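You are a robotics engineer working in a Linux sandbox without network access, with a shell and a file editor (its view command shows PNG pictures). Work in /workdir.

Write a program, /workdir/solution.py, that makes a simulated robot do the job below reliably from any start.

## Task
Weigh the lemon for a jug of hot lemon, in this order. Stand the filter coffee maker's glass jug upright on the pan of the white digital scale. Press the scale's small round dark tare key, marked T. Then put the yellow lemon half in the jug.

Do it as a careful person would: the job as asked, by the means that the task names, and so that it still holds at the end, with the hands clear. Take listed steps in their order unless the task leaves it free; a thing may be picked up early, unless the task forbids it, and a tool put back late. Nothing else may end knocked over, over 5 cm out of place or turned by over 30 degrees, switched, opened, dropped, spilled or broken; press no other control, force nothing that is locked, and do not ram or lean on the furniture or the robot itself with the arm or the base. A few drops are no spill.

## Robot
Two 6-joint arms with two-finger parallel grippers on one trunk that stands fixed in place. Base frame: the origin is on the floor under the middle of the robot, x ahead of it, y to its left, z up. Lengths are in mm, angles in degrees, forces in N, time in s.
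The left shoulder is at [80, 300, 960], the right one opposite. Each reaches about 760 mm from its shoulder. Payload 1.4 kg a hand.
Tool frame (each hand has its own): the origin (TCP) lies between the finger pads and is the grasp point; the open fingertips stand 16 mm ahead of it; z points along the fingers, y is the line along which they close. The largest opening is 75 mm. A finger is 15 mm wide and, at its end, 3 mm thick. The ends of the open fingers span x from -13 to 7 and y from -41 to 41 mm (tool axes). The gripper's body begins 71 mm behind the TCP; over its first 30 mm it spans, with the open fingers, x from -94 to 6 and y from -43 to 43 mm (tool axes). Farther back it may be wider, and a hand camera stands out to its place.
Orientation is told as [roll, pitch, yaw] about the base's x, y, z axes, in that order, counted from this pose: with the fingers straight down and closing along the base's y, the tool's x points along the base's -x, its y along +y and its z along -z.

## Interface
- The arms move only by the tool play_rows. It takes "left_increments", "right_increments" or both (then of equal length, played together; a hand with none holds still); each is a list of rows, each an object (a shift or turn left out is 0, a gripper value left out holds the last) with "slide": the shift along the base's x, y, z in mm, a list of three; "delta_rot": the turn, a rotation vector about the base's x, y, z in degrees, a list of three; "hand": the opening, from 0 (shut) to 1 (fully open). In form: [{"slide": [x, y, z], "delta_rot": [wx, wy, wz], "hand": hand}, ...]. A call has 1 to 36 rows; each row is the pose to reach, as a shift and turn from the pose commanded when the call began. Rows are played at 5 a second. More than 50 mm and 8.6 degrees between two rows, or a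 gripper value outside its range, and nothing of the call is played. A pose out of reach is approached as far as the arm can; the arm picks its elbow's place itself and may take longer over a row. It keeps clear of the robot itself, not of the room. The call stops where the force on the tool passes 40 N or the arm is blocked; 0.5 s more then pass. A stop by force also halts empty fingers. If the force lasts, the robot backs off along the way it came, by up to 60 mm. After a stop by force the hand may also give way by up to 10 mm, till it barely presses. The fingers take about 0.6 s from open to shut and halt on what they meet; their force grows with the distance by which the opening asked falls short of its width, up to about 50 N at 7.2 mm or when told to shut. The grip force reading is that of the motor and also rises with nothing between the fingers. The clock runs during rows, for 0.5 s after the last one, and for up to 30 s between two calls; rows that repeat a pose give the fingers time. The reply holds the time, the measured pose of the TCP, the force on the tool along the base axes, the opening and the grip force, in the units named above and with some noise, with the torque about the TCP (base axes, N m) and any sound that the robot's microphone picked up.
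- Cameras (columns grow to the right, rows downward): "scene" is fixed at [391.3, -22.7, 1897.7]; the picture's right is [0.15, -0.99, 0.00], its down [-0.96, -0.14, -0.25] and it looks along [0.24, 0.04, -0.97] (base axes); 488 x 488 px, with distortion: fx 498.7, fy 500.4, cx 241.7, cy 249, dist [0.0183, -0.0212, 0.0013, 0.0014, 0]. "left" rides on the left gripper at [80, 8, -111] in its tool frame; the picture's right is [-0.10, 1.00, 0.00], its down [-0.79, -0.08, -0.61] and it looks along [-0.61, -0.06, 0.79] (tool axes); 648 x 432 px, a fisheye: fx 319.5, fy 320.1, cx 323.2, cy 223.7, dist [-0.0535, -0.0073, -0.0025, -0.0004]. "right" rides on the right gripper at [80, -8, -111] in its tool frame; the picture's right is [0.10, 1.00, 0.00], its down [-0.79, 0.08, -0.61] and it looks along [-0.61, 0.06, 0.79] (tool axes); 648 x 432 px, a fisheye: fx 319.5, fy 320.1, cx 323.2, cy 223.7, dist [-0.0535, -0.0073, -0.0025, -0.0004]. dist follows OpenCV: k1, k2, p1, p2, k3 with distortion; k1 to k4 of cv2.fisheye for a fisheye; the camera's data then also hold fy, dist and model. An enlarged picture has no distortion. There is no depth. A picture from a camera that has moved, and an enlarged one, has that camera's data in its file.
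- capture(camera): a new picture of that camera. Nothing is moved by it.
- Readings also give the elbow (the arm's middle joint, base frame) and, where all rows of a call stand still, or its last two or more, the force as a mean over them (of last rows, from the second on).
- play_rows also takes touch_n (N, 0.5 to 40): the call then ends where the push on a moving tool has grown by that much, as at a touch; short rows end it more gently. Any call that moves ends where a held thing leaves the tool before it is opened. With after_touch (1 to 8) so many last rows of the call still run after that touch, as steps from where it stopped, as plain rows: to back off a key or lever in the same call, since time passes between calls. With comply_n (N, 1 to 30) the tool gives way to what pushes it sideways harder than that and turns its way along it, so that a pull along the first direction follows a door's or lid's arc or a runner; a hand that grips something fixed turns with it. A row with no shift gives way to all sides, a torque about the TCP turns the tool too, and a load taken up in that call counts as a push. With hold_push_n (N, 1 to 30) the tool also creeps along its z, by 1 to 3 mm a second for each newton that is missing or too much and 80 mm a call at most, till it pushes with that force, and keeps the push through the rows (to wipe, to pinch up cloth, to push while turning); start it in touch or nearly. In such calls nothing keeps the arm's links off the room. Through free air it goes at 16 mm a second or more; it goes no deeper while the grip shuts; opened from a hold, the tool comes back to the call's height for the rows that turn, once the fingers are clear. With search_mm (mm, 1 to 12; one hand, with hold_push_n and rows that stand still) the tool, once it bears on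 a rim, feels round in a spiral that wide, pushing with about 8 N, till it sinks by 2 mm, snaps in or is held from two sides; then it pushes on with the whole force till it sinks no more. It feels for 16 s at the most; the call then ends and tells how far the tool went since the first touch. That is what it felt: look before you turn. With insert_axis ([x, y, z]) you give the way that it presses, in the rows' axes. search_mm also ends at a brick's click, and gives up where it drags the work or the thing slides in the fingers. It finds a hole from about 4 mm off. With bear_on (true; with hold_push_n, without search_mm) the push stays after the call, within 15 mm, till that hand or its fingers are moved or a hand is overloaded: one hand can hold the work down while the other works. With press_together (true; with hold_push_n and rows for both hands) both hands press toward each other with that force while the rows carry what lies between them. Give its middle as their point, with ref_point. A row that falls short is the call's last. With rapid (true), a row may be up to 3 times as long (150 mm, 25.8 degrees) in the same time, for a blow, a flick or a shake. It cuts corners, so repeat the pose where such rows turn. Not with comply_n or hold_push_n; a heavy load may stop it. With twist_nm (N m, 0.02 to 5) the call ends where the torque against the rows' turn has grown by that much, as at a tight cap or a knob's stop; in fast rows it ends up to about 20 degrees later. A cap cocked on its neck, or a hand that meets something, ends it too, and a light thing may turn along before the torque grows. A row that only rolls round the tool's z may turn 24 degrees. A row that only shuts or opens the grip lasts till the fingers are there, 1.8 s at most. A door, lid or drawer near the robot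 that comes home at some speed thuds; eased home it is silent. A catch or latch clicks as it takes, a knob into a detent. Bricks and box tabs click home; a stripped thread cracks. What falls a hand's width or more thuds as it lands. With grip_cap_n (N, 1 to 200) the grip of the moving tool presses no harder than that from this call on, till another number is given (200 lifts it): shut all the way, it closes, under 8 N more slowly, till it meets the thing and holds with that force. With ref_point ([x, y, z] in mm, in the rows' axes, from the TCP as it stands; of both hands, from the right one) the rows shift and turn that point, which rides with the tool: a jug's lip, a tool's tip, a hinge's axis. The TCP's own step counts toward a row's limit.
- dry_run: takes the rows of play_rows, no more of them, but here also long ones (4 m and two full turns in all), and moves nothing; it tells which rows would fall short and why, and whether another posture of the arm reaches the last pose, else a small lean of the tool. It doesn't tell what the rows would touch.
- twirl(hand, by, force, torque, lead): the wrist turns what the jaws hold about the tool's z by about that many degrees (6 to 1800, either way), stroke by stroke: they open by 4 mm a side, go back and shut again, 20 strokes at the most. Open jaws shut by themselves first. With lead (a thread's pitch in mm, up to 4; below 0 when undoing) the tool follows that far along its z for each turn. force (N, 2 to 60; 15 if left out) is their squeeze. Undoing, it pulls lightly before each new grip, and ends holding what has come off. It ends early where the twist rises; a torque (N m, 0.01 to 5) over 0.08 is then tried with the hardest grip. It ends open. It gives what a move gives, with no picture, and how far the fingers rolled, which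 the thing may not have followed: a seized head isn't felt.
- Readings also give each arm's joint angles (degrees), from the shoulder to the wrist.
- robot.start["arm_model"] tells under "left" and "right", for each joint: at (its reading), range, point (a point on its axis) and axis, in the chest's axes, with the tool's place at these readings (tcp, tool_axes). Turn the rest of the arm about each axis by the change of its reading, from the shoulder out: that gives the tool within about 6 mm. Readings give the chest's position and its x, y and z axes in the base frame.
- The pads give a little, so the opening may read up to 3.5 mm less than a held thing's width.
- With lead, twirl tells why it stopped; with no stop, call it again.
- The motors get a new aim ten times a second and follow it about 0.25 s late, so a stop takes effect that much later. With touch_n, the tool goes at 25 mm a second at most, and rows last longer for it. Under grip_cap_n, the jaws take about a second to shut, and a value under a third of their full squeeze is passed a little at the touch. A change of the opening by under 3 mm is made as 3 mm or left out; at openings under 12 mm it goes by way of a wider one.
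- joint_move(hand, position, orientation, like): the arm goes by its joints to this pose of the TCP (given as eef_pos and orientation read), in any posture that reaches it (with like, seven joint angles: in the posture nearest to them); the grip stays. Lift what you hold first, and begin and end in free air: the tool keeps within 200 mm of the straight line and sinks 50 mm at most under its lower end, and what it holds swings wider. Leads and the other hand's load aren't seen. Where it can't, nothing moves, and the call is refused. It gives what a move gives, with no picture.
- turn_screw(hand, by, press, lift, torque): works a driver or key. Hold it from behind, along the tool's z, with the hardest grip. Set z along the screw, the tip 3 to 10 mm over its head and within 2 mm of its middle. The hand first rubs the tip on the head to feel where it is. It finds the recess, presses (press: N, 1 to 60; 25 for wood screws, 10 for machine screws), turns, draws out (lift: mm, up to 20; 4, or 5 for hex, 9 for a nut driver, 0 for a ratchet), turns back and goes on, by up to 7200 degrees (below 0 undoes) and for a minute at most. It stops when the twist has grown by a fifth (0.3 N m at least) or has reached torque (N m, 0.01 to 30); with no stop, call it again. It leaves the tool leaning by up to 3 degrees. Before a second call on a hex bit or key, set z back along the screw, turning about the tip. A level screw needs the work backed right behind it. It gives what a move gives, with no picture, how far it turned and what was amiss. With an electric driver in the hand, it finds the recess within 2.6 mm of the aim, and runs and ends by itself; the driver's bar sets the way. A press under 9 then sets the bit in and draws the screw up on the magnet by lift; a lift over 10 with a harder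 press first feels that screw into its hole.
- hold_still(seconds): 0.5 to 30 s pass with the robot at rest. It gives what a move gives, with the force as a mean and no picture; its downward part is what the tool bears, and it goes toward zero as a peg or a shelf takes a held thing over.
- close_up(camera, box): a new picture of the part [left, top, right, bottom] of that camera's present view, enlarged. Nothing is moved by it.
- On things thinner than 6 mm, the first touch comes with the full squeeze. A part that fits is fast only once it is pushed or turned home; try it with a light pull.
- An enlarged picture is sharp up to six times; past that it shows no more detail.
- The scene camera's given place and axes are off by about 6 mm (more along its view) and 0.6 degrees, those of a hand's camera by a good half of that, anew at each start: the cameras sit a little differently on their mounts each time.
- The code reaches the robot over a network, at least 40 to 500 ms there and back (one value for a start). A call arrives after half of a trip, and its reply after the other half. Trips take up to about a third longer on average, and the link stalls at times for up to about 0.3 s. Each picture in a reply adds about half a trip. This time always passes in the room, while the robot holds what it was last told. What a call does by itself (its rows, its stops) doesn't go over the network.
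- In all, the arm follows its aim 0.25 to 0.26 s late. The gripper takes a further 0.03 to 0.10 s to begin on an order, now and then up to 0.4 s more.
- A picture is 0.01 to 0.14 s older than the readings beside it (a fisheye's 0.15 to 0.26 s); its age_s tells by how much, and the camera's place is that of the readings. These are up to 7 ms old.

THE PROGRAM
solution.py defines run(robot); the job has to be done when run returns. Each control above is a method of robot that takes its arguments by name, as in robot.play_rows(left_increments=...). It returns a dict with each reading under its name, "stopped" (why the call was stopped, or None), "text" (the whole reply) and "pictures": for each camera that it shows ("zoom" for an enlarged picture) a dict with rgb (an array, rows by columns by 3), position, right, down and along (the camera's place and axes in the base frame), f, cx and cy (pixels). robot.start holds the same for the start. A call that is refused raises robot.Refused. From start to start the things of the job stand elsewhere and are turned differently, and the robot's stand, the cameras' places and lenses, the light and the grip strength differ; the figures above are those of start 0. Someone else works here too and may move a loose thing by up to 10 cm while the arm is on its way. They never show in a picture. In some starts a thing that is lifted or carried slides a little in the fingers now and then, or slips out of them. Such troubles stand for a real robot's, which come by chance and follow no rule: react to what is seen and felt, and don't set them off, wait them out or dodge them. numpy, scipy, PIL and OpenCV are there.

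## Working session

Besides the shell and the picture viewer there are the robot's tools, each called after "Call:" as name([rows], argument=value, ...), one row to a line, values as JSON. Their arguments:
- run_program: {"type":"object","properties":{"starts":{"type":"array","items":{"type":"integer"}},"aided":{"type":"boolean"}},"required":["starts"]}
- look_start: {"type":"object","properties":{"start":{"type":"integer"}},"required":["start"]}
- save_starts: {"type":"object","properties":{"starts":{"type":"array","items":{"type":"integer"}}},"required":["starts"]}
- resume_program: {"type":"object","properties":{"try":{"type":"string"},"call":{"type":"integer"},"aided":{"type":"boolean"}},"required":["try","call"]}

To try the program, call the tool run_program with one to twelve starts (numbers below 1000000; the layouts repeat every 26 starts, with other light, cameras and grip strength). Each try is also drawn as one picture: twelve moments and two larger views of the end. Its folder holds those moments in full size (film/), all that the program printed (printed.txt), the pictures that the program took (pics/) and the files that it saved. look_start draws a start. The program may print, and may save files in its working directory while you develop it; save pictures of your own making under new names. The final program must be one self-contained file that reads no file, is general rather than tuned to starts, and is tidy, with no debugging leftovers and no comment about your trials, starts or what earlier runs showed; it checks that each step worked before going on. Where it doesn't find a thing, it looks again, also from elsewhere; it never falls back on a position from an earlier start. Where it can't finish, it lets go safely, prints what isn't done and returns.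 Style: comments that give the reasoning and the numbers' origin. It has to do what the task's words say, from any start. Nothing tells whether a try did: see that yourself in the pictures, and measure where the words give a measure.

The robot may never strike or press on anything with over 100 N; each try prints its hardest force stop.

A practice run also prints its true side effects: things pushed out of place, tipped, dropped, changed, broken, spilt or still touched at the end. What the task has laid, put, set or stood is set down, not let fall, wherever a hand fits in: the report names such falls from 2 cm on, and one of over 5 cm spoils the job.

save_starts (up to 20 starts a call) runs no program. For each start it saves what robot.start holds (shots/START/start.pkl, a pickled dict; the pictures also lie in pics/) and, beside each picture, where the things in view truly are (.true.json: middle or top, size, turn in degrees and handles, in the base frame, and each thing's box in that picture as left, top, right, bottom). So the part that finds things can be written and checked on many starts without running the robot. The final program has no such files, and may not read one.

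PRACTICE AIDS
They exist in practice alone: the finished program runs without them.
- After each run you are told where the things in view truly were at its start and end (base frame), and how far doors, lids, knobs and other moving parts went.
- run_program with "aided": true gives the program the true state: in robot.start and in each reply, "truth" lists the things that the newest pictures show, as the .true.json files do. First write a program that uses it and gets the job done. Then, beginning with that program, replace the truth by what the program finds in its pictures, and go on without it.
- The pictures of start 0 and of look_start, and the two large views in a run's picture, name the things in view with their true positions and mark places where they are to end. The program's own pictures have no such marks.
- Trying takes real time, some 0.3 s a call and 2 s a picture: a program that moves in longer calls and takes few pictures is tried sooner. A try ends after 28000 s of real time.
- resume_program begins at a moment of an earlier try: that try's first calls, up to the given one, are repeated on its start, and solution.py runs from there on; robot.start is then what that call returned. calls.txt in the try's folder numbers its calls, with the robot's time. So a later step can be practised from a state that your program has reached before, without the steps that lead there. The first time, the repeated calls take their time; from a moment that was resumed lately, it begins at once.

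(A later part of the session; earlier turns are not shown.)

Call:
run_program(starts=[3,18,19], aided=true)

```text
start 3: the program ran to its end; ended at 80 s after 28 calls; force stops 0; side effects: none; picture: runs/022_start3/film.png
truly, at the start (base frame, mm): coffee jug middle [690.0, 251.0, 892.0], turned -168.0 degrees; kitchen scale pan top [628.0, -190.0, 808.0], turned -90.0 degrees; kitchen scale tare button middle [524.0, -245.0, 809.0], slid to -0.0 (shut 0.0, open 2.0); lemon half middle [710.0, -395.0, 803.0], turned 178.0 degrees; kitchen scale middle [610.0, -190.0, 799.0], turned -90.0 degrees; coffee maker switch middle [664.0, 336.0, 814.0], turned to 0.0 degrees (shut 0.0, open 50.0); corner cupboard second drawer middle [593.0, -250.0, 678.0], slid to 0.0 (shut 0.0, open 266.0); corner cupboard first drawer middle [593.0, 150.0, 678.0], slid to 0.0 (shut 0.0, open 266.0); coffee filter cone middle [714.0, 256.0, 1023.0], turned -148.0 degrees; filter coffee maker middle [739.0, 216.0, 944.0], turned -148.0 degrees
truly, at the end (base frame, mm): coffee jug middle [690.0, 251.0, 892.0], turned -168.0 degrees; kitchen scale pan top [628.0, -190.0, 808.0], turned -90.0 degrees; kitchen scale tare button middle [524.0, -245.0, 809.0], slid to -0.0 (shut 0.0, open 2.0); lemon half middle [679.0, -344.0, 803.0], turned 179.0 degrees; coffee maker switch middle [664.0, 336.0, 814.0], turned to 0.0 degrees (shut 0.0, open 50.0); kitchen scale middle [610.0, -190.0, 799.0], turned -90.0 degrees; corner cupboard first drawer middle [593.0, 150.0, 678.0], slid to 0.0 (shut 0.0, open 266.0); coffee filter cone middle [714.0, 256.0, 1023.0], turned -148.0 degrees; corner cupboard second drawer middle [593.0, -250.0, 678.0], slid to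 0.0 (shut 0.0, open 266.0); filter coffee maker middle [739.0, 216.0, 944.0], turned -148.0 degrees
truly, parts that move: kitchen scale tare button slides from 0 (shut) to 2 (open) mm: -0 at the start, -0 to -0 on the way, -0 at the end; coffee maker switch turns from 0 (shut) to 50 (open) degrees: 0 at the start, 0 to 0 on the way, 0 at the end; corner cupboard second drawer slides from 0 (shut) to 266 (open) mm: 0 at the start, 0 to 0 on the way, 0 at the end; corner cupboard first drawer slides from 0 (shut) to 266 (open) mm: 0 at the start, 0 to 0 on the way, 0 at the end

start 18: the program ran to its end; ended at 112 s after 57 calls; force stops 0; side effects: none; picture: runs/022_start18/film.png
truly, at the start (base frame, mm): coffee jug middle [740.0, 201.0, 892.0], turned -168.0 degrees; kitchen scale pan top [678.0, -312.0, 808.0], turned -90.0 degrees; kitchen scale tare button middle [574.0, -367.0, 809.0], slid to -0.0 (shut 0.0, open 2.0); lemon half middle [700.0, -477.0, 803.0], turned 17.0 degrees; kitchen scale middle [660.0, -312.0, 799.0], turned -90.0 degrees; corner cupboard second drawer middle [643.0, -300.0, 678.0], slid to 0.0 (shut 0.0, open 266.0); coffee maker switch middle [714.0, 286.0, 814.0], turned to 0.0 degrees (shut 0.0, open 50.0); corner cupboard first drawer middle [643.0, 100.0, 678.0], slid to 0.0 (shut 0.0, open 266.0); coffee filter cone middle [764.0, 206.0, 1023.0], turned -148.0 degrees; filter coffee maker middle [789.0, 166.0, 944.0], turned -148.0 degrees
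truly, at the end (base frame, mm): coffee jug middle [740.0, 201.0, 892.0], turned -168.0 degrees; kitchen scale pan top [678.0, -312.0, 808.0], turned -90.0 degrees; kitchen scale tare button middle [574.0, -367.0, 809.0], slid to -0.0 (shut 0.0, open 2.0); lemon half middle [655.0, -462.0, 803.0], turned 17.0 degrees; kitchen scale middle [660.0, -312.0, 799.0], turned -90.0 degrees; coffee maker switch middle [714.0, 286.0, 814.0], turned to 0.0 degrees (shut 0.0, open 50.0); corner cupboard first drawer middle [643.0, 100.0, 678.0], slid to 0.0 (shut 0.0, open 266.0); corner cupboard second drawer middle [643.0, -300.0, 678.0], slid to 0.0 (shut 0.0, open 266.0); coffee filter cone middle [764.0, 206.0, 1023.0], turned -148.0 degrees; filter coffee maker middle [789.0, 166.0, 944.0], turned -148.0 degrees
truly, parts that move: kitchen scale tare button slides from 0 (shut) to 2 (open) mm: -0 at the start, -0 to -0 on the way, -0 at the end; corner cupboard second drawer slides from 0 (shut) to 266 (open) mm: 0 at the start, 0 to 0 on the way, 0 at the end; coffee maker switch turns from 0 (shut) to 50 (open) degrees: 0 at the start, 0 to 0 on the way, 0 at the end; corner cupboard first drawer slides from 0 (shut) to 266 (open) mm: 0 at the start, 0 to 0 on the way, 0 at the end

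start 19: the program ran to its end; ended at 102 s after 53 calls; force stops 0; side effects: none; picture: runs/022_start19/film.png
truly, at the start (base frame, mm): coffee jug middle [740.0, 251.0, 892.0], turned -168.0 degrees; kitchen scale pan top [614.0, -100.0, 808.0], turned -90.0 degrees; kitchen scale tare button middle [510.0, -155.0, 809.0], slid to -0.0 (shut 0.0, open 2.0); lemon half middle [721.0, -284.0, 803.0], turned 99.0 degrees; kitchen scale middle [596.0, -100.0, 799.0], turned -90.0 degrees; corner cupboard second drawer middle [643.0, -250.0, 678.0], slid to 0.0 (shut 0.0, open 266.0); coffee maker switch middle [714.0, 336.0, 814.0], turned to 0.0 degrees (shut 0.0, open 50.0); corner cupboard first drawer middle [643.0, 150.0, 678.0], slid to 0.0 (shut 0.0, open 266.0); coffee filter cone middle [764.0, 256.0, 1023.0], turned -148.0 degrees; filter coffee maker middle [789.0, 216.0, 944.0], turned -148.0 degrees
truly, at the end (base frame, mm): coffee jug middle [740.0, 251.0, 892.0], turned -168.0 degrees; kitchen scale pan top [614.0, -100.0, 808.0], turned -90.0 degrees; kitchen scale tare button middle [510.0, -155.0, 809.0], slid to -0.0 (shut 0.0, open 2.0); lemon half middle [677.0, -282.0, 803.0], turned 99.0 degrees; coffee maker switch middle [714.0, 336.0, 814.0], turned to 0.0 degrees (shut 0.0, open 50.0); kitchen scale middle [596.0, -100.0, 799.0], turned -90.0 degrees; corner cupboard first drawer middle [643.0, 150.0, 678.0], slid to 0.0 (shut 0.0, open 266.0); corner cupboard second drawer middle [643.0, -250.0, 678.0], slid to 0.0 (shut 0.0, open 266.0); coffee filter cone middle [764.0, 256.0, 1023.0], turned -148.0 degrees; filter coffee maker middle [789.0, 216.0, 944.0], turned -148.0 degrees
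truly, parts that move: kitchen scale tare button slides from 0 (shut) to 2 (open) mm: -0 at the start, -0 to -0 on the way, -0 at the end; corner cupboard second drawer slides from 0 (shut) to 266 (open) mm: 0 at the start, 0 to 0 on the way, 0 at the end; coffee maker switch turns from 0 (shut) to 50 (open) degrees: 0 at the start, 0 to 0 on the way, 0 at the end; corner cupboard first drawer slides from 0 (shut) to 266 (open) mm: 0 at the start, 0 to 0 on the way, 0 at the end
```

```bash
cd /workdir && ls && wc -l src/*.py && cat dev/build.sh && cat src/a_base.py src/b_things.py
```

```text
dev
log.txt
pics
runs
shots
solution.py
src
start0
  104 src/a_base.py
  166 src/b_things.py
  199 src/c_view.py
  236 src/d_arm.py
  476 src/e_job.py
 1181 total
cd /workdir; cat src/*.py > solution.py; [ "$1" = final ] || cat dev/hook.py >> solution.py; python -m pyflakes solution.py 2>/dev/null | head; python -c "import solution"
from collections import namedtuple

import cv2
import numpy as np
from scipy.optimize import lsq_linear
from scipy.spatial.transform import Rotation

UP = np.array([0.0, 0.0, 1.0])
FINGERS_DOWN = np.diag([-1.0, 1.0, -1.0])  # tool axes at orientation [0, 0, 0]


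class Setback(Exception):
    """An attempt went wrong; the message says how."""


def require(condition, complaint):
    if not condition:
        raise Setback(complaint)


# ---------------------------------------------------------------- geometry

def turn(vector):
    """Rotation matrix of a rotation vector in degrees."""
    return cv2.Rodrigues(np.radians(np.asarray(vector, float)))[0]


def turn_vector(matrix):
    return Rotation.from_matrix(matrix).as_rotvec(degrees=True)


def unit(v):
    return v / (np.linalg.norm(v, axis=-1, keepdims=True) + 1e-12)


def level(heading):
    """Horizontal unit vector(s) of a heading in degrees."""
    a = np.radians(heading)
    return np.stack([np.cos(a), np.sin(a), 0 * a], -1)


def heading_of(v):
    return float(np.degrees(np.arctan2(v[1], v[0])))


def wrap(angle):
    return (angle + 180) % 360 - 180


def apart(a, b):
    """Horizontal distance of two points."""
    return float(np.hypot(a[0] - b[0], a[1] - b[1]))


def tool_axes(heading, lean):
    """Fingers leaning from straight down toward a heading, jaws level."""
    return turn(heading * UP) @ turn([0, -lean, 0]) @ FINGERS_DOWN


class Pose:
    """Place and axes (columns) of a thing or a tool in the base frame."""

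    def __init__(self, place, axes):
        self.place, self.axes = np.array(place, float), np.array(axes, float)

    @classmethod
    def upright(cls, place, heading):
        return cls(place, turn(heading * UP))

    def to_base(self, points):
        return self.place + np.asarray(points, float) @ self.axes.T

    def to_own(self, points):
        return (np.asarray(points, float) - self.place) @ self.axes

    def shifted(self, shift):
        return Pose(self.place + shift, self.axes)

    def turned(self, vector, about=None):
        about = self.place if about is None else about
        return Pose(about + turn(vector) @ (self.place - about), turn(vector) @ self.axes)

    def way_to(self, goal, stride, angle):
        """Poses on the straight way to the goal, at most so many mm and degrees apart."""
        shift, swing = goal.place - self.place, turn_vector(goal.axes @ self.axes.T)
        count = int(max(np.linalg.norm(shift) / stride, np.linalg.norm(swing) / angle)) + 1
        return [self.shifted(part * shift).turned(part * swing)
                for part in np.arange(1, count + 1) / count]

    def carrying(self, inner):
        """Base pose of something whose pose is given in this frame."""
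        return Pose(self.to_base(inner.place), self.axes @ inner.axes)

    def inverse(self):
        return Pose(-self.place @ self.axes, self.axes.T)

    @property
    def heading(self):
        return heading_of(self.axes[:, 0])

    @property
    def tilt(self):
        return float(np.degrees(np.arccos(np.clip(self.axes[2, 2], -1, 1))))



# ---------------------------------------------------------------- the things
# Sizes are in mm, measured on pictures of the things. An outline function
# gives, for an eye in the thing's own frame, the edges seen from there.

COUNTER = 790.0  # height of the worktop; only where searches are centred

# Scale: origin in the middle of its top, x from the display toward the back.
SCALE_HALF = np.array([110.0, 85.0])
SCALE_HEIGHT = 18.0
PAN = np.array([18.0, 0.0, 0.0])  # middle of the 140 x 146 weighing area
KEY = np.array([-86.0, -55.0, 3.0])  # middle of the tare key's top
KEY_RADIUS = 9.2
DISPLAY = np.array([-85.4, 0.0, 0.0])
DISPLAY_HALF = np.array([12.0, 30.0])

# Jug: origin in the middle of its foot, x from the handle toward the spout.
JUG_HEIGHT = 129.0
JUG_RADIUS = 61.0
COLLAR_RADIUS, COLLAR_FOOT = 52.2, 102.0
MOUTH_RADIUS = 47.0
GLASS = np.array([[57.7, 8], [61, 57], [50.5, 99]])  # radius, height
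HANDLE = np.array([[55, 118], [87, 115.5], [99, 109], [102.6, 96], [100.4, 60],
                   [97.5, 41], [89.6, 35], [72, 32]])  # its middle line, likewise
HANDLE_RADIUS = 8.0

# Lemon half: origin in the middle of its cut face, z through the dome.
LEMON_RADIUS = 25.9

# Hand, in the tool frame.
FULL_OPENING = 75.0
TIP = np.array([5.5, 0.0, 15.0])  # the fingertips' corner that is lowest when they lean
# An open finger as its camera sees it: up the inner edge, over the tip, down the outer.
FINGER = np.array([[-41.4, 37.5, -35], [-7.8, 37.5, 15], [5.4, 37.5, 15.8], [6, 39.8, 15.8],
                   [8, 44, -15], [9, 51.4, -35], [10, 56.5, -50]])


def along(corners, spacing):
    """Evenly spaced points on a polyline."""
    corners = np.asarray(corners, float)
    run = np.r_[0, np.cumsum(np.linalg.norm(np.diff(corners, axis=0), axis=1))]
    at = np.linspace(0, run[-1], int(run[-1] / spacing) + 2)
    return np.stack([np.interp(at, run, column) for column in corners.T], -1)


def ring(count):
    return level(np.arange(count) * 360 / count)


# Corners of what a thing hides, and the parts of the open hand that come near the worktop.
JUG_HULL = np.r_[JUG_RADIUS * ring(10), JUG_RADIUS * ring(10) + JUG_HEIGHT * UP]
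LEMON_HULL = LEMON_RADIUS * np.r_[1.1 * ring(8), 0.7 * ring(8) + UP]
HAND_HULL = np.r_[FINGER, FINGER * [1, -1, 1], [[105, y, z] for y in (-30, 30) for z in (-105, -135)]]


def edge(points, eye, bright=None):
    """Rows of point, tangent and whether the brighter side is known.

    `bright` points to that side; the tangent is turned so that it tells it.
    """
    tangent = unit(np.gradient(points, axis=0))
    if bright is not None:
        tangent *= np.sign(np.sum(np.cross(tangent, points - eye) * bright, -1))[:, None]
    return np.c_[points, tangent, np.full(len(points), bright is not None)]


def scale_outline(eye):
    corner = 25.0  # radius of the plate's corners; the plate is 5 thick
    arcs = level(np.add.outer(np.arange(4) * 90, np.linspace(0, 90, 6)))
    middles = np.sign(arcs[:, 2]) * np.r_[SCALE_HALF - corner, 0]
    rim = (middles[:, None] + corner * arcs).reshape(-1, 3)
    rim = along(np.r_[rim, rim[:1]], 8)[:-1]
    outward = np.cross(np.gradient(rim, axis=0), UP)
    rim[:, 2] = np.where(np.sum((eye - rim) * outward, 1) > 0, -5, -0.5)
    spokes = ring(16)
    key = KEY + KEY_RADIUS * spokes
    key[np.sum((eye - key) * spokes, 1) > 0, 2] = 0
    box = np.array([[1, 1, 0], [-1, 1, 0], [-1, -1, 0], [1, -1, 0]]) * np.r_[DISPLAY_HALF, 0]
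    sides = [edge(DISPLAY + along([a, b], 8)[1:-1], eye, a + b)
             for a, b in zip(box, np.roll(box, 1, 0))]
    return np.vstack([edge(rim, eye, -outward), edge(key, eye, spokes), *sides])


def body_outline(eye):
    """The jug without its handle: the cream collar, and the dark glass below it."""
    spokes = ring(48)
    facing = spokes @ eye > COLLAR_RADIUS
    top = edge(COLLAR_RADIUS * spokes + JUG_HEIGHT * UP, eye)
    parts = [edge(COLLAR_RADIUS * spokes + COLLAR_FOOT * UP, eye, UP)[facing],
             top if eye[2] > JUG_HEIGHT + 15 else top[facing],
             edge(52 * spokes + 2 * UP, eye, -UP)[facing][::2]]
    collar = along([[COLLAR_RADIUS, COLLAR_FOOT + 3], [COLLAR_RADIUS, JUG_HEIGHT - 3]], 6)
    for profile in collar, along(GLASS, 7):
        radius, height = profile.T
        flare = np.gradient(radius, height)
        # Where the line of sight grazes a turned surface.
        cosine = (radius + flare * (eye[2] - height)) / np.hypot(*eye[:2])
        for side in -1, 1:
            out = level(heading_of(eye) + side * np.degrees(np.arccos(cosine.clip(-1, 1))))
            parts.append(edge(radius[:, None] * out + height[:, None] * UP, eye))
    return np.vstack(parts)


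def jug_outline(eye):
    # The handle is a chain of balls; its outline is what no other ball covers.
    balls = np.insert(along(HANDLE * [-1, 1], 5), 1, 0, axis=1)
    sight = unit(balls - eye)
    course = unit(np.cross(sight, np.cross(np.gradient(balls, axis=0), sight)))
    out = ring(12) @ np.stack([course, np.cross(course, sight), sight], 1)
    border = balls[:, None] + HANDLE_RADIUS * out
    bare = np.linalg.norm(np.cross(unit(border - eye)[:, :, None], balls - eye), axis=3).min(2)
    bare = bare > HANDLE_RADIUS - 0.3
    handle = np.c_[border[bare], np.cross(out, sight[:, None])[bare], np.ones(bare.sum())]
    body = body_outline(eye)
    beside = np.linalg.norm(np.cross(unit(body[:, None, :3] - eye), balls - eye), axis=2).min(1)
    return np.vstack([body[beside > HANDLE_RADIUS + 1], handle])


def lemon_outline(eye):
    spokes, distance = ring(48), np.linalg.norm(eye)
    sight = eye / distance
    first = unit(np.cross(sight, [0.01, 0, 1]))
    spread = spokes @ np.array([first, np.cross(sight, first), sight])
    sine = LEMON_RADIUS / distance
    dome = LEMON_RADIUS * (np.sqrt(1 - sine ** 2) * spread + sine * sight)
    # The cut's rim is part of the outline where just one face next to it is seen.
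    shows = (spokes @ eye > LEMON_RADIUS) == (eye[2] > 0)
    return np.vstack([edge(dome, eye, -spread)[dome[:, 2] > 0],
                      edge(LEMON_RADIUS * spokes, eye, -spokes)[shows]])


def fingers_outline(eye):
    return np.vstack([edge(along(FINGER * flip, 3), eye) for flip in ([1, 1, 1], [1, -1, 1])])


def brightness(rgb):
    """Mostly blue, which parts cream and white from wood, tiles and tinted glass.

    It is logarithmic, so that an edge counts the same in light and in shade.
    """
    return np.log(rgb @ np.float32([0.1, 0.2, 0.7]) + 15)


def yellowness(rgb):
    """About 1 on the lemon, and next to nothing on what is grey, cream or orange."""
    red, green, blue = np.moveaxis(rgb, 2, 0)
    return (green - blue - 0.5 * np.abs(red - green)) / 80


def about_up(angles):
    return np.outer(angles, UP)


# size: radius of its outline. enough: share of the outline that has to lie on edges.
# doubts: turns tried around a guess. For a search of the whole worktop: the height of its
# origin there, a rough outline that is tried in each attitude, and the turns from those.
Thing = namedtuple("Thing", "name outline channel size enough doubts height rough attitudes turns",
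                   defaults=[None] * 4)
SCALE = Thing("scale", scale_outline, brightness, 140, 0.45, about_up([-3, 0, 3]), SCALE_HEIGHT,
              scale_outline, about_up(range(0, 180, 10)), about_up([-4, 0, 4, 176, 180, 184]))
JUG = Thing("jug", jug_outline, brightness, 70, 0.35, about_up([-6, 0, 6]), 25,
            body_outline, about_up([0]), about_up(range(-120, 120, 4)))
LEMON = Thing("lemon", lemon_outline, yellowness, LEMON_RADIUS, 0.5, [0 * UP, [180, 0, 0]], 10,
              lemon_outline, [0 * UP, [180, 0, 0]], about_up([0]))
FINGERS = Thing("fingers", fingers_outline, brightness, 60, 0.35, about_up([0]))
```

```bash
cd /workdir && cat src/c_view.py
```

```text
# ---------------------------------------------------------------- pictures

class View:
    """A picture, and the camera that maps the base frame onto it."""

    def __init__(self, picture):
        self.rgb = np.asarray(picture["rgb"], np.float32)
        axes = np.transpose([picture["right"], picture["down"], picture["along"]])
        self.camera = Pose(picture["position"], Rotation.from_matrix(axes).as_matrix())
        self.focal = np.array([picture["f"], picture.get("fy", picture["f"])], float)
        self.centre = np.array([picture["cx"], picture["cy"]], float)
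        self.fisheye = picture.get("model") == "fisheye"
        self.lens = np.array(picture.get("dist", np.zeros(5)), float)
        self.size = np.array(self.rgb.shape[1::-1])
        self.maps = {}
        self.free = np.ones(self.rgb.shape[:2], np.uint8)  # 0 where the own hand is
        self.free[[0, -1]] = self.free[:, [0, -1]] = 0
        if self.fisheye:  # black outside the lens's circle
            rows, columns = np.indices(self.free.shape)
            self.free[np.hypot(columns - self.centre[0], rows - self.centre[1]) > 312] = 0

    def project(self, points):
        x, y, z = np.moveaxis(self.camera.to_own(points), -1, 0)
        if self.fisheye:
            radius = np.hypot(x, y) + 1e-9
            angle = np.minimum(np.arctan2(radius, z), 1.5)
            gain = angle * np.polyval(np.r_[self.lens[3::-1], 1], angle ** 2) / radius
        else:  # the tangential terms come to under half a pixel
            z = np.maximum(z, 1)
            gain = np.polyval(np.r_[self.lens[1::-1], 1], np.minimum((x * x + y * y) / z ** 2, 1)) / z
        return np.stack([x * gain, y * gain], -1) * self.focal + self.centre

    def ray(self, pixels):
        flat = (np.asarray(pixels, float) - self.centre) / self.focal
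        seen = np.linalg.norm(flat, axis=-1, keepdims=True) + 1e-9
        terms, true = np.r_[self.lens[3::-1] if self.fisheye else self.lens[1::-1], 1], seen
        for _ in range(8):
            true = seen / np.polyval(terms, true ** 2)
        angle = true if self.fisheye else np.arctan(true)
        return np.concatenate([flat / seen * np.sin(angle), np.cos(angle)], -1) @ self.camera.axes.T

    def sample(self, image, pixels):
        pixels = np.asarray(pixels, np.float32)
        return cv2.remap(image, pixels[..., 0], pixels[..., 1], cv2.INTER_LINEAR)

    def indices(self, pixels):
        """Rows and columns; what lies outside falls on the border, which isn't free."""
        columns, rows = np.moveaxis(np.rint(pixels).astype(int).clip(0, self.size - 1), -1, 0)
        return rows, columns

    def cover(self, points):
        """Mark the part of the picture as hidden that a convex body takes up."""
        rim = np.vstack([along([a, b], 10) for a in points for b in points])
        hull = cv2.convexHull(self.project(rim).astype(np.int32))
        cv2.fillConvexPoly(self.free, hull, 0)
        cv2.polylines(self.free, [hull], True, 0, 7)

    def slopes(self, channel, blur=0.8):
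        smooth = cv2.GaussianBlur(channel(self.rgb), (0, 0), blur)
        return np.dstack(np.gradient(smooth)[::-1])

    def edges(self, outline, pose):
        """An outline's points, their pixels, the normals there and which have a bright side."""
        rows = outline(pose.to_own(self.camera.place))
        points = pose.to_base(rows[:, :3])
        pixels = self.project(points)
        tangent = unit(self.project(points + rows[:, 3:6] @ pose.axes.T) - pixels)
        return points, pixels, tangent[:, ::-1] * [1, -1], rows[:, 6] > 0

    def room_axes(self):
        """The room's three directions as this view has them, by tiles, frames and worktop.

        A straight edge spans a plane with the eye, and that plane holds the edge's direction.
        """
        slopes = self.slopes(brightness, 1.0)
        products = cv2.GaussianBlur(slopes[..., [0, 0, 1]] * slopes[..., [0, 1, 1]], (0, 0), 3)
        xx, xy, yy = np.moveaxis(products, 2, 0)
        straight = np.hypot(xx - yy, 2 * xy)
        free = cv2.erode(self.free, np.ones((9, 9))) > 0
        rows, columns = np.nonzero(free & (straight > 0.9 * (xx + yy)) & (straight > 0.02 ** 2))
        normal = np.arctan2(2 * xy, xx - yy)[rows, columns] / 2
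        pixels, tangent = np.c_[columns, rows], np.c_[-np.sin(normal), np.cos(normal)]
        planes = unit(np.cross(self.ray(pixels), self.ray(pixels + tangent)))
        axes = np.eye(3)
        for width in np.radians([6, 6, 4, 4, 3, 3, 2, 2, 2, 2, 2, 2]):
            miss = (planes @ axes).ravel()
            jacobian = np.cross(axes.T, planes[:, None]).reshape(-1, 3)
            weighted = jacobian.T / (1 + (miss / width) ** 2) ** 2
            step = np.linalg.solve(weighted @ jacobian + 5 * np.eye(3), -weighted @ miss)
            axes = turn(np.degrees(step)) @ axes
        return axes

    def edge_maps(self, channel):
        """For 16 directions, without and with a bright side: has a pixel such an edge near it?

        Clutter has edges everywhere, so only what exceeds the mean around it counts.
        """
        if channel not in self.maps:
            slopes = self.slopes(channel, 1.5)
            steep = np.linalg.norm(slopes, axis=2)
            cosines = np.tensordot(np.float32(ring(16)[:, :2]), slopes, (1, 2)) / (steep + 1e-6)
            maps = cosines.clip(0) ** 6 * (steep / 0.1).clip(0, 1)
            maps = np.concatenate([np.maximum(maps, np.roll(maps, 8, 0)), maps])
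            maps = [cv2.dilate(each, np.ones((5, 5))) for each in maps]
            self.maps[channel] = np.array([each - cv2.blur(each, (41, 41)) for each in maps]) * self.free
        return self.maps[channel]

    def search(self, thing, guesses, spread, step=3):
        """The guessed poses, each shifted by up to `spread` mm onto edges; the best first.

        The shifts move or scale the outline by `step` pixels at a time.
        """
        found = []
        for guess in guesses:
            distance = np.linalg.norm(guess.place - self.camera.place)
            sight = unit(guess.place - self.camera.place)
            side = unit(np.cross(sight, self.camera.axes[:, 1]))
            ways = np.array([side, np.cross(sight, side), sight])
            strides = step * distance / self.focal[0] * np.array([1, 1, distance / thing.size])
            counts = np.abs(ways).sum(1) * spread // strides
            lattice = np.stack(np.meshgrid(*(np.arange(-n, n + 1) for n in counts)), -1).reshape(-1, 3)
            shifts = lattice * strides @ ways
            shifts = shifts[np.abs(shifts).max(1) <= spread]
            points, _, normals, sided = self.edges(thing.outline, guess)
            layers = np.rint(np.arctan2(*normals.T[::-1]) * 8 / np.pi).astype(int) % 16 + 16 * sided
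            rows, columns = self.indices(self.project(points + shifts[:, None]))
            scores = self.edge_maps(thing.channel)[layers, rows, columns].mean(1)
            found.append((scores.max(), guess.shifted(shifts[scores.argmax()])))
        return [pose for _, pose in sorted(found, key=lambda each: -each[0])]

    def fit(self, thing, guess, tilt=0.3, swivel=30.0):
        """Draw an outline onto the edges near it. Gives the share that agrees, and the pose.

        `tilt` and `swivel` are the degrees by which the guess may be off level and heading.
        """
        slopes, pose = self.slopes(thing.channel), guess
        stiffness = np.array([0.01, 0.01, 0.01, 1 / tilt, 1 / tilt, 1 / swivel])
        for reach in 7, 7, 5, 5, 3, 3, 2, 2:
            points, pixels, normals, sided = self.edges(thing.outline, pose)
            steps = np.arange(-reach, reach + 0.1, 0.25)
            crossing = self.sample(slopes, pixels[:, None] + steps[:, None] * normals[:, None])
            rise = np.sum(crossing * normals[:, None], 2)
            rise *= (rise ** 2 / (np.sum(crossing ** 2, 2) + 1e-9)) ** 2  # not edges at an angle
            rise = np.where(sided[:, None], rise, np.abs(rise))
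            peaks = (rise >= np.roll(rise, 1, 1)) & (rise >= np.roll(rise, -1, 1))
            peaks[:, [0, -1]] = False
            rise = (rise * peaks / 0.08).clip(0, 1)
            best = np.argmax(rise * np.exp(-(steps / reach) ** 2), 1)
            seen = self.free[self.indices(pixels)]
            offset, trust = steps[best], rise[np.arange(len(best)), best] * seen
            moves = [*np.eye(3), *(np.radians(np.cross(axis, points - pose.place)) for axis in np.eye(3))]
            jacobian = np.transpose([np.sum((self.project(points + move) - pixels) * normals, 1) for move in moves])
            so_far = np.r_[pose.place - guess.place, turn_vector(pose.axes @ guess.axes.T)]
            change = np.zeros(6)
            for _ in range(6):
                weight = trust / (1 + ((offset - jacobian @ change) / (reach / 3)) ** 2)
                change = np.linalg.solve((jacobian.T * weight) @ jacobian + np.diag(stiffness ** 2),
                                         jacobian.T @ (weight * offset) - stiffness ** 2 * so_far)
            pose = Pose(pose.place + change[:3], turn(change[3:]) @ pose.axes)
        return np.sum(weight) / max(np.sum(seen), 0.5 * len(seen)), pose

    def best(self, thing, poses, **freedom):
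        share, pose = max((self.fit(thing, pose, **freedom) for pose in poses),
                          key=lambda each: each[0], default=(0, None))
        self.share = share
        return pose if share >= thing.enough else None

    def locate(self, thing, guess, spread, **freedom):
        """The pose of a thing that is within `spread` mm of the guess, or None."""
        poses = self.search(thing, map(guess.turned, thing.doubts), spread)
        return self.best(thing, poses, **freedom)

    def scan(self, thing):
        """The pose of a thing anywhere on the worktop within the arms' reach, or None."""
        cells = np.array([[x, y, COUNTER + thing.height]
                          for x in range(450, 951, 100) for y in range(-550, 451, 100)])
        shown = self.free[self.indices(self.project(cells + 30 * UP))] > 0
        cells = cells[shown & (np.linalg.norm(cells - self.camera.place, axis=1) > 150)]
        guesses = [Pose(cell, turn(attitude)) for cell in cells for attitude in thing.attitudes]
        poses = []
        for rough in self.search(thing._replace(outline=thing.rough), guesses, 55, step=4)[:8]:
            poses += self.search(thing, map(rough.turned, thing.turns), 15)[:2]
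        return self.best(thing, poses)

    def digits(self, scale):
        """How many digits the display shows, or None if it can't be read.

        A digit takes 11 mm of the line, and the " g" after them 19 mm.
        """
        across, up = np.meshgrid(np.arange(-28, 28, 0.25), np.arange(-9, 9, 0.25))
        pixels = self.project(scale.to_base(DISPLAY + np.dstack([up, across, 0 * up])))
        patch = self.sample(self.rgb.mean(2), pixels)
        ground = cv2.morphologyEx(patch, cv2.MORPH_CLOSE, np.ones((17, 17)))
        inked = across[0, np.mean(patch < 0.7 * ground, 0) > 0.1]
        self.ink = (patch, inked.size and np.ptp(inked))
        count = (np.ptp(inked) - 19) / 11 if inked.size else 0
        return round(count) if count > 0.5 and abs(count - round(count)) < 0.35 else None
```

```bash
cd /workdir && cat src/d_arm.py
```

```text
# ---------------------------------------------------------------- the arms

class Arm:
    """One arm, driven so that it comes to rest where it is asked to.

    The joints are springs with dry friction, so each one trails its command by
    a fixed angle and gives under a load. Both are added to the command.
    """

    JOINTS = [0, 1, 3, 4, 5, 6]  # the third of the seven readings is a dummy
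    # Measured as command minus reading after free moves, shoulder to wrist.
    TRAIL = np.array([0.2, 0.6, 0.45, 0.43, 0.28, 0.25])  # degrees, at a reach of 470 mm
    TRAIL_GROWTH = np.array([0, 1.8, 1.8, 0, 0, 0]) / 1000  # per mm of reach beyond that
    STIFFNESS = np.array([80.0, 80.0, 80.0, 10.0, 10.0, 10.0])  # N m / rad
    STANDSTILL = 0.08  # degrees; a joint that moves less keeps its trail
    ELBOW_STRAIGHT = 18.0  # the arm is stretched at 14; nearer, it loses a direction

    def __init__(self, robot, side):
        self.robot, self.side, self.reading = robot, side, robot.start
        model = robot.start["arm_model"][side]
        chest = Pose(robot.start["chest position"], np.transpose(robot.start["chest axes"]))
        pick = lambda key: np.array(model[key], float)[self.JOINTS]
        self.zero, self.limits = pick("at"), pick("range")
        self.limits[2, 0] = self.ELBOW_STRAIGHT - 3
        self.pivots, self.spindles = chest.to_base(pick("point")), unit(pick("axis") @ chest.axes.T)
        tool = Rotation.from_matrix(np.transpose(model["tool_axes"])).as_matrix()
        self.zero_pose = chest.carrying(Pose(model["tcp"], tool))
        self.command = self.read_pose  # the pose last commanded, from which rows count
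        self.trail = np.zeros(6)  # friction share of that command
        self.skew = np.eye(3)  # true tool axes in the read ones, from pictures
        self.mount = np.zeros(3)  # true less given camera place, in the tool frame
        self.load = None  # (force on the tool, where it acts in the tool frame)

    # -- kinematics

    def forward(self, joints):
        """Tool pose, and its Jacobian in mm and degrees per degree."""
        axes, shift, pivots, spindles = np.eye(3), np.zeros(3), [], []
        for pivot, spindle, angle in zip(self.pivots, self.spindles, joints - self.zero):
            pivots.append(axes @ pivot + shift)
            spindles.append(axes @ spindle)
            axes = axes @ turn(spindle * angle)
            shift = pivots[-1] - axes @ pivot
        pose = Pose(shift, axes).carrying(self.zero_pose)
        sweep = np.radians(np.cross(spindles, pose.place - pivots))
        return pose, np.hstack([sweep, spindles]).T

    def solve(self, pose, joints):
        """Joint angles nearest to a read-frame pose, and by how many mm they miss it."""
        weight = np.array([1, 1, 1, 3, 3, 3.0])  # a degree counts as 3 mm
        for _ in range(40):
            now, jacobian = self.forward(joints)
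            miss = weight * np.r_[pose.place - now.place, turn_vector(pose.axes @ now.axes.T)]
            if np.linalg.norm(miss) < 0.02:
                break
            step = lsq_linear(weight[:, None] * jacobian, miss, self.limits.T - joints, "bvls").x
            joints = joints + step / max(1, np.abs(step).max() / 15)
        return joints, np.linalg.norm(miss)

    def as_read(self, pose):
        return Pose(pose.place, pose.axes @ self.skew.T)

    def reaches(self, pose, spare=0.0):
        """Whether the pose can be taken, and also one that lies `spare` mm farther out."""
        outward = spare * level(self.bearing(pose.place))
        joints, miss = self.solve(self.as_read(pose.shifted(outward)), self.zero)
        room = np.minimum(joints - self.limits[:, 0], self.limits[:, 1] - joints)
        return miss < 0.5 and room.min() > 3

    def bearing(self, place):
        """Heading from the shoulder to a place: the one that reaches farthest."""
        return heading_of(place - self.pivots[0])

    # -- readings

    def read(self, name):
        return np.array(self.reading[f"{self.side}_{name}"], float)

    @property
    def read_pose(self):
        axes = Rotation.from_euler("xyz", self.read("orientation"), degrees=True).as_matrix()
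        return Pose(self.read("eef_pos"), axes @ FINGERS_DOWN)

    @property
    def pose(self):
        read = self.read_pose
        return Pose(read.place, read.axes @ self.skew)

    @property
    def joints(self):
        return self.solve(self.read_pose, self.read("joint angles")[self.JOINTS])[0]

    @property
    def opening(self):
        return float(self.read("grip_width"))

    # -- the hand's camera

    def view(self, picture):
        """A picture of this hand's camera, with the errors known so far taken out."""
        view, pose = View(picture), self.pose
        view.camera = pose.carrying(self.read_pose.inverse().carrying(view.camera).shifted(self.mount))
        return view

    def capture(self):
        return self.view(self.robot.capture(camera=self.side)["pictures"][self.side])

    def look(self):
        """A new view, in which the hand's own fingers and body are masked."""
        view = self.capture()
        finger = np.r_[FINGER, [[14, 66, -64], [-50, 37.5, -75]]]
        finger[:, 1] -= (FULL_OPENING - self.opening) / 2
        body = np.array([[x, y, z] for x, z in ((12, -66), (-20, -110)) for y in (-55, 55)])
        for part in finger, finger * [1, -1, 1], body:
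            view.cover(self.pose.to_base(part))
        return view

    def close_up(self, box):
        return self.view(self.robot.close_up(camera=self.side, box=box)["pictures"]["zoom"])

    def calibrate(self):
        """Learn how the camera sits on the open hand, and how the hand hangs on the arm."""
        fingers = self.capture().locate(FINGERS, self.pose, 10, tilt=0.01, swivel=0.01)
        if fingers is not None:
            self.mount = self.mount - self.pose.to_own(fingers.place)
        self.skew = self.read_pose.axes.T @ self.look().room_axes().T @ self.pose.axes

    # -- motion

    def go_by_joints(self, pose):
        """The one call with an absolute aim, so the command is known exactly afterwards."""
        pose = self.as_read(pose)
        angles = Rotation.from_matrix(pose.axes @ FINGERS_DOWN).as_euler("xyz", degrees=True)
        self.reading = self.robot.joint_move(
            hand=self.side, position=pose.place.tolist(), orientation=angles.tolist(),
            like=self.read("joint angles").tolist())
        self.command, self.trail = pose, np.zeros(6)

    def play(self, commands, opening=None, **options):
        """Command these read-frame poses, a row or more each. Tells whether all were played."""
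        commands = [pose for start, goal in zip([self.command] + commands, commands)
                    for pose in start.way_to(goal, 45, 8)]
        for first in range(0, len(commands), 36):
            rows = []
            for pose in commands[first:first + 36]:
                rows.append({"slide": (pose.place - self.command.place).tolist(),
                             "delta_rot": turn_vector(pose.axes @ self.command.axes.T).tolist()})
                if opening is not None:
                    rows[-1]["hand"] = opening / FULL_OPENING
            self.reading = self.robot.play_rows(**{f"{self.side}_increments": rows}, **options)
            self.command = pose
            if self.reading["stopped"] or "out of reach" in self.reading["text"]:
                self.command, self.trail = self.read_pose, np.zeros(6)  # as the robot then has it
                return False
        return True

    def friction(self, joints):
        reach = apart(self.forward(joints)[0].place, self.pivots[0])
        return self.TRAIL + self.TRAIL_GROWTH * max(reach - 470, 0)

    def commanded(self, joints, push=None):
        """The command under which the arm rests at these joint angles."""
        pose, jacobian = self.forward(joints)
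        wrench = np.zeros(6)
        for force, where in filter(None, [self.load, push]):
            wrench += np.r_[force, np.cross(pose.axes @ where, force) / 1000]
        torque = np.degrees(jacobian[:3]).T @ wrench[:3] / 1000 + jacobian[3:].T @ wrench[3:]
        give = np.degrees(torque / self.STIFFNESS)
        return self.forward(np.clip(joints + self.trail - give, *self.limits.T))[0]

    def move(self, *poses, speed=120.0, opening=None):
        """Go through the poses on straight lines, at so many mm a second (five rows)."""
        corners, path = [self.read_pose, *map(self.as_read, poses)], [self.joints]
        for start, goal in zip(corners, corners[1:]):
            for pose in start.way_to(goal, speed / 5, 5):
                joints, miss = self.solve(pose, path[-1])
                path.append(joints)
        require(miss < 10, "a pose is out of reach")
        # Ease to the end: a joint that arrives fast runs on, and friction then holds it there.
        while np.abs(path[-1] - path[-2]).max() > 0.6:
            path.insert(-1, (path[-1] + path[-2]) / 2)
        anchor, commands = path[0].copy(), []  # anchor: where each joint last moved
        for joints in path[1:]:
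            moved = np.abs(joints - anchor) > self.STANDSTILL
            self.trail[moved] = (np.sign(joints - anchor) * self.friction(joints))[moved]
            anchor[moved] = joints[moved]
            commands.append(self.commanded(joints))
        arrived = self.play(commands + commands[-1:], opening)
        require(arrived, self.reading["stopped"] or "the arm fell short")

    def settle(self, pose, within=2.0):
        """Take out what the model has left over of the place, by the least turn of the joints."""
        for _ in range(3):
            miss, joints = pose.place - self.pose.place, self.joints
            if np.linalg.norm(miss) < within:
                break
            sweep = self.forward(joints)[1][:3]
            lack = np.linalg.solve(sweep.T @ sweep + np.eye(6), sweep.T @ miss)
            trail = np.where(np.abs(lack) > self.STANDSTILL, np.sign(lack) * self.friction(joints), self.trail)
            aim = self.solve(self.command, joints)[0] + trail - self.trail
            self.trail = trail
            self.play([self.forward(aim + part * lack)[0] for part in (0.4, 0.8, 1, 1)])

    def push_down(self, force, where):
        """Bear straight down with a point of the tool, rising by 2 N a row."""
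        joints = self.joints
        sinking = -self.forward(joints)[1][2]  # mm for each degree of a joint
        self.trail = np.where(np.abs(sinking) > 1, np.sign(sinking) * self.friction(joints), self.trail)
        steps = np.arange(2.0, force + 1.9, 2.0).clip(max=force)
        commands = [self.commanded(joints, (f * UP, where)) for f in steps]
        self.play(commands + commands[-1:])

    def grip(self, opening, force=None):
        options = {} if force is None else {"grip_cap_n": force}
        self.play([self.command] * 3, opening, **options)

    def lower(self):
        """Go down till what is held bears, which shows in the hand staying over its aim."""
        aim = self.pose
        while self.pose.place[2] - aim.place[2] < 7:  # about 1 N
            aim = aim.shifted(-7 * UP)
            self.move(aim, speed=25)

    def set_down(self):
        """Lower what is held till it touches; a light grip then lets it swing onto its foot."""
        self.lower()
        self.grip(0, force=8)
        self.load = None
        self.lower()

    def release(self, opening=FULL_OPENING):
        """Open the hand, after taking the spring out of the arm so that it doesn't jump."""
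        self.load, self.trail = None, np.zeros(6)
        self.play([self.read_pose])
        self.grip(opening)
```

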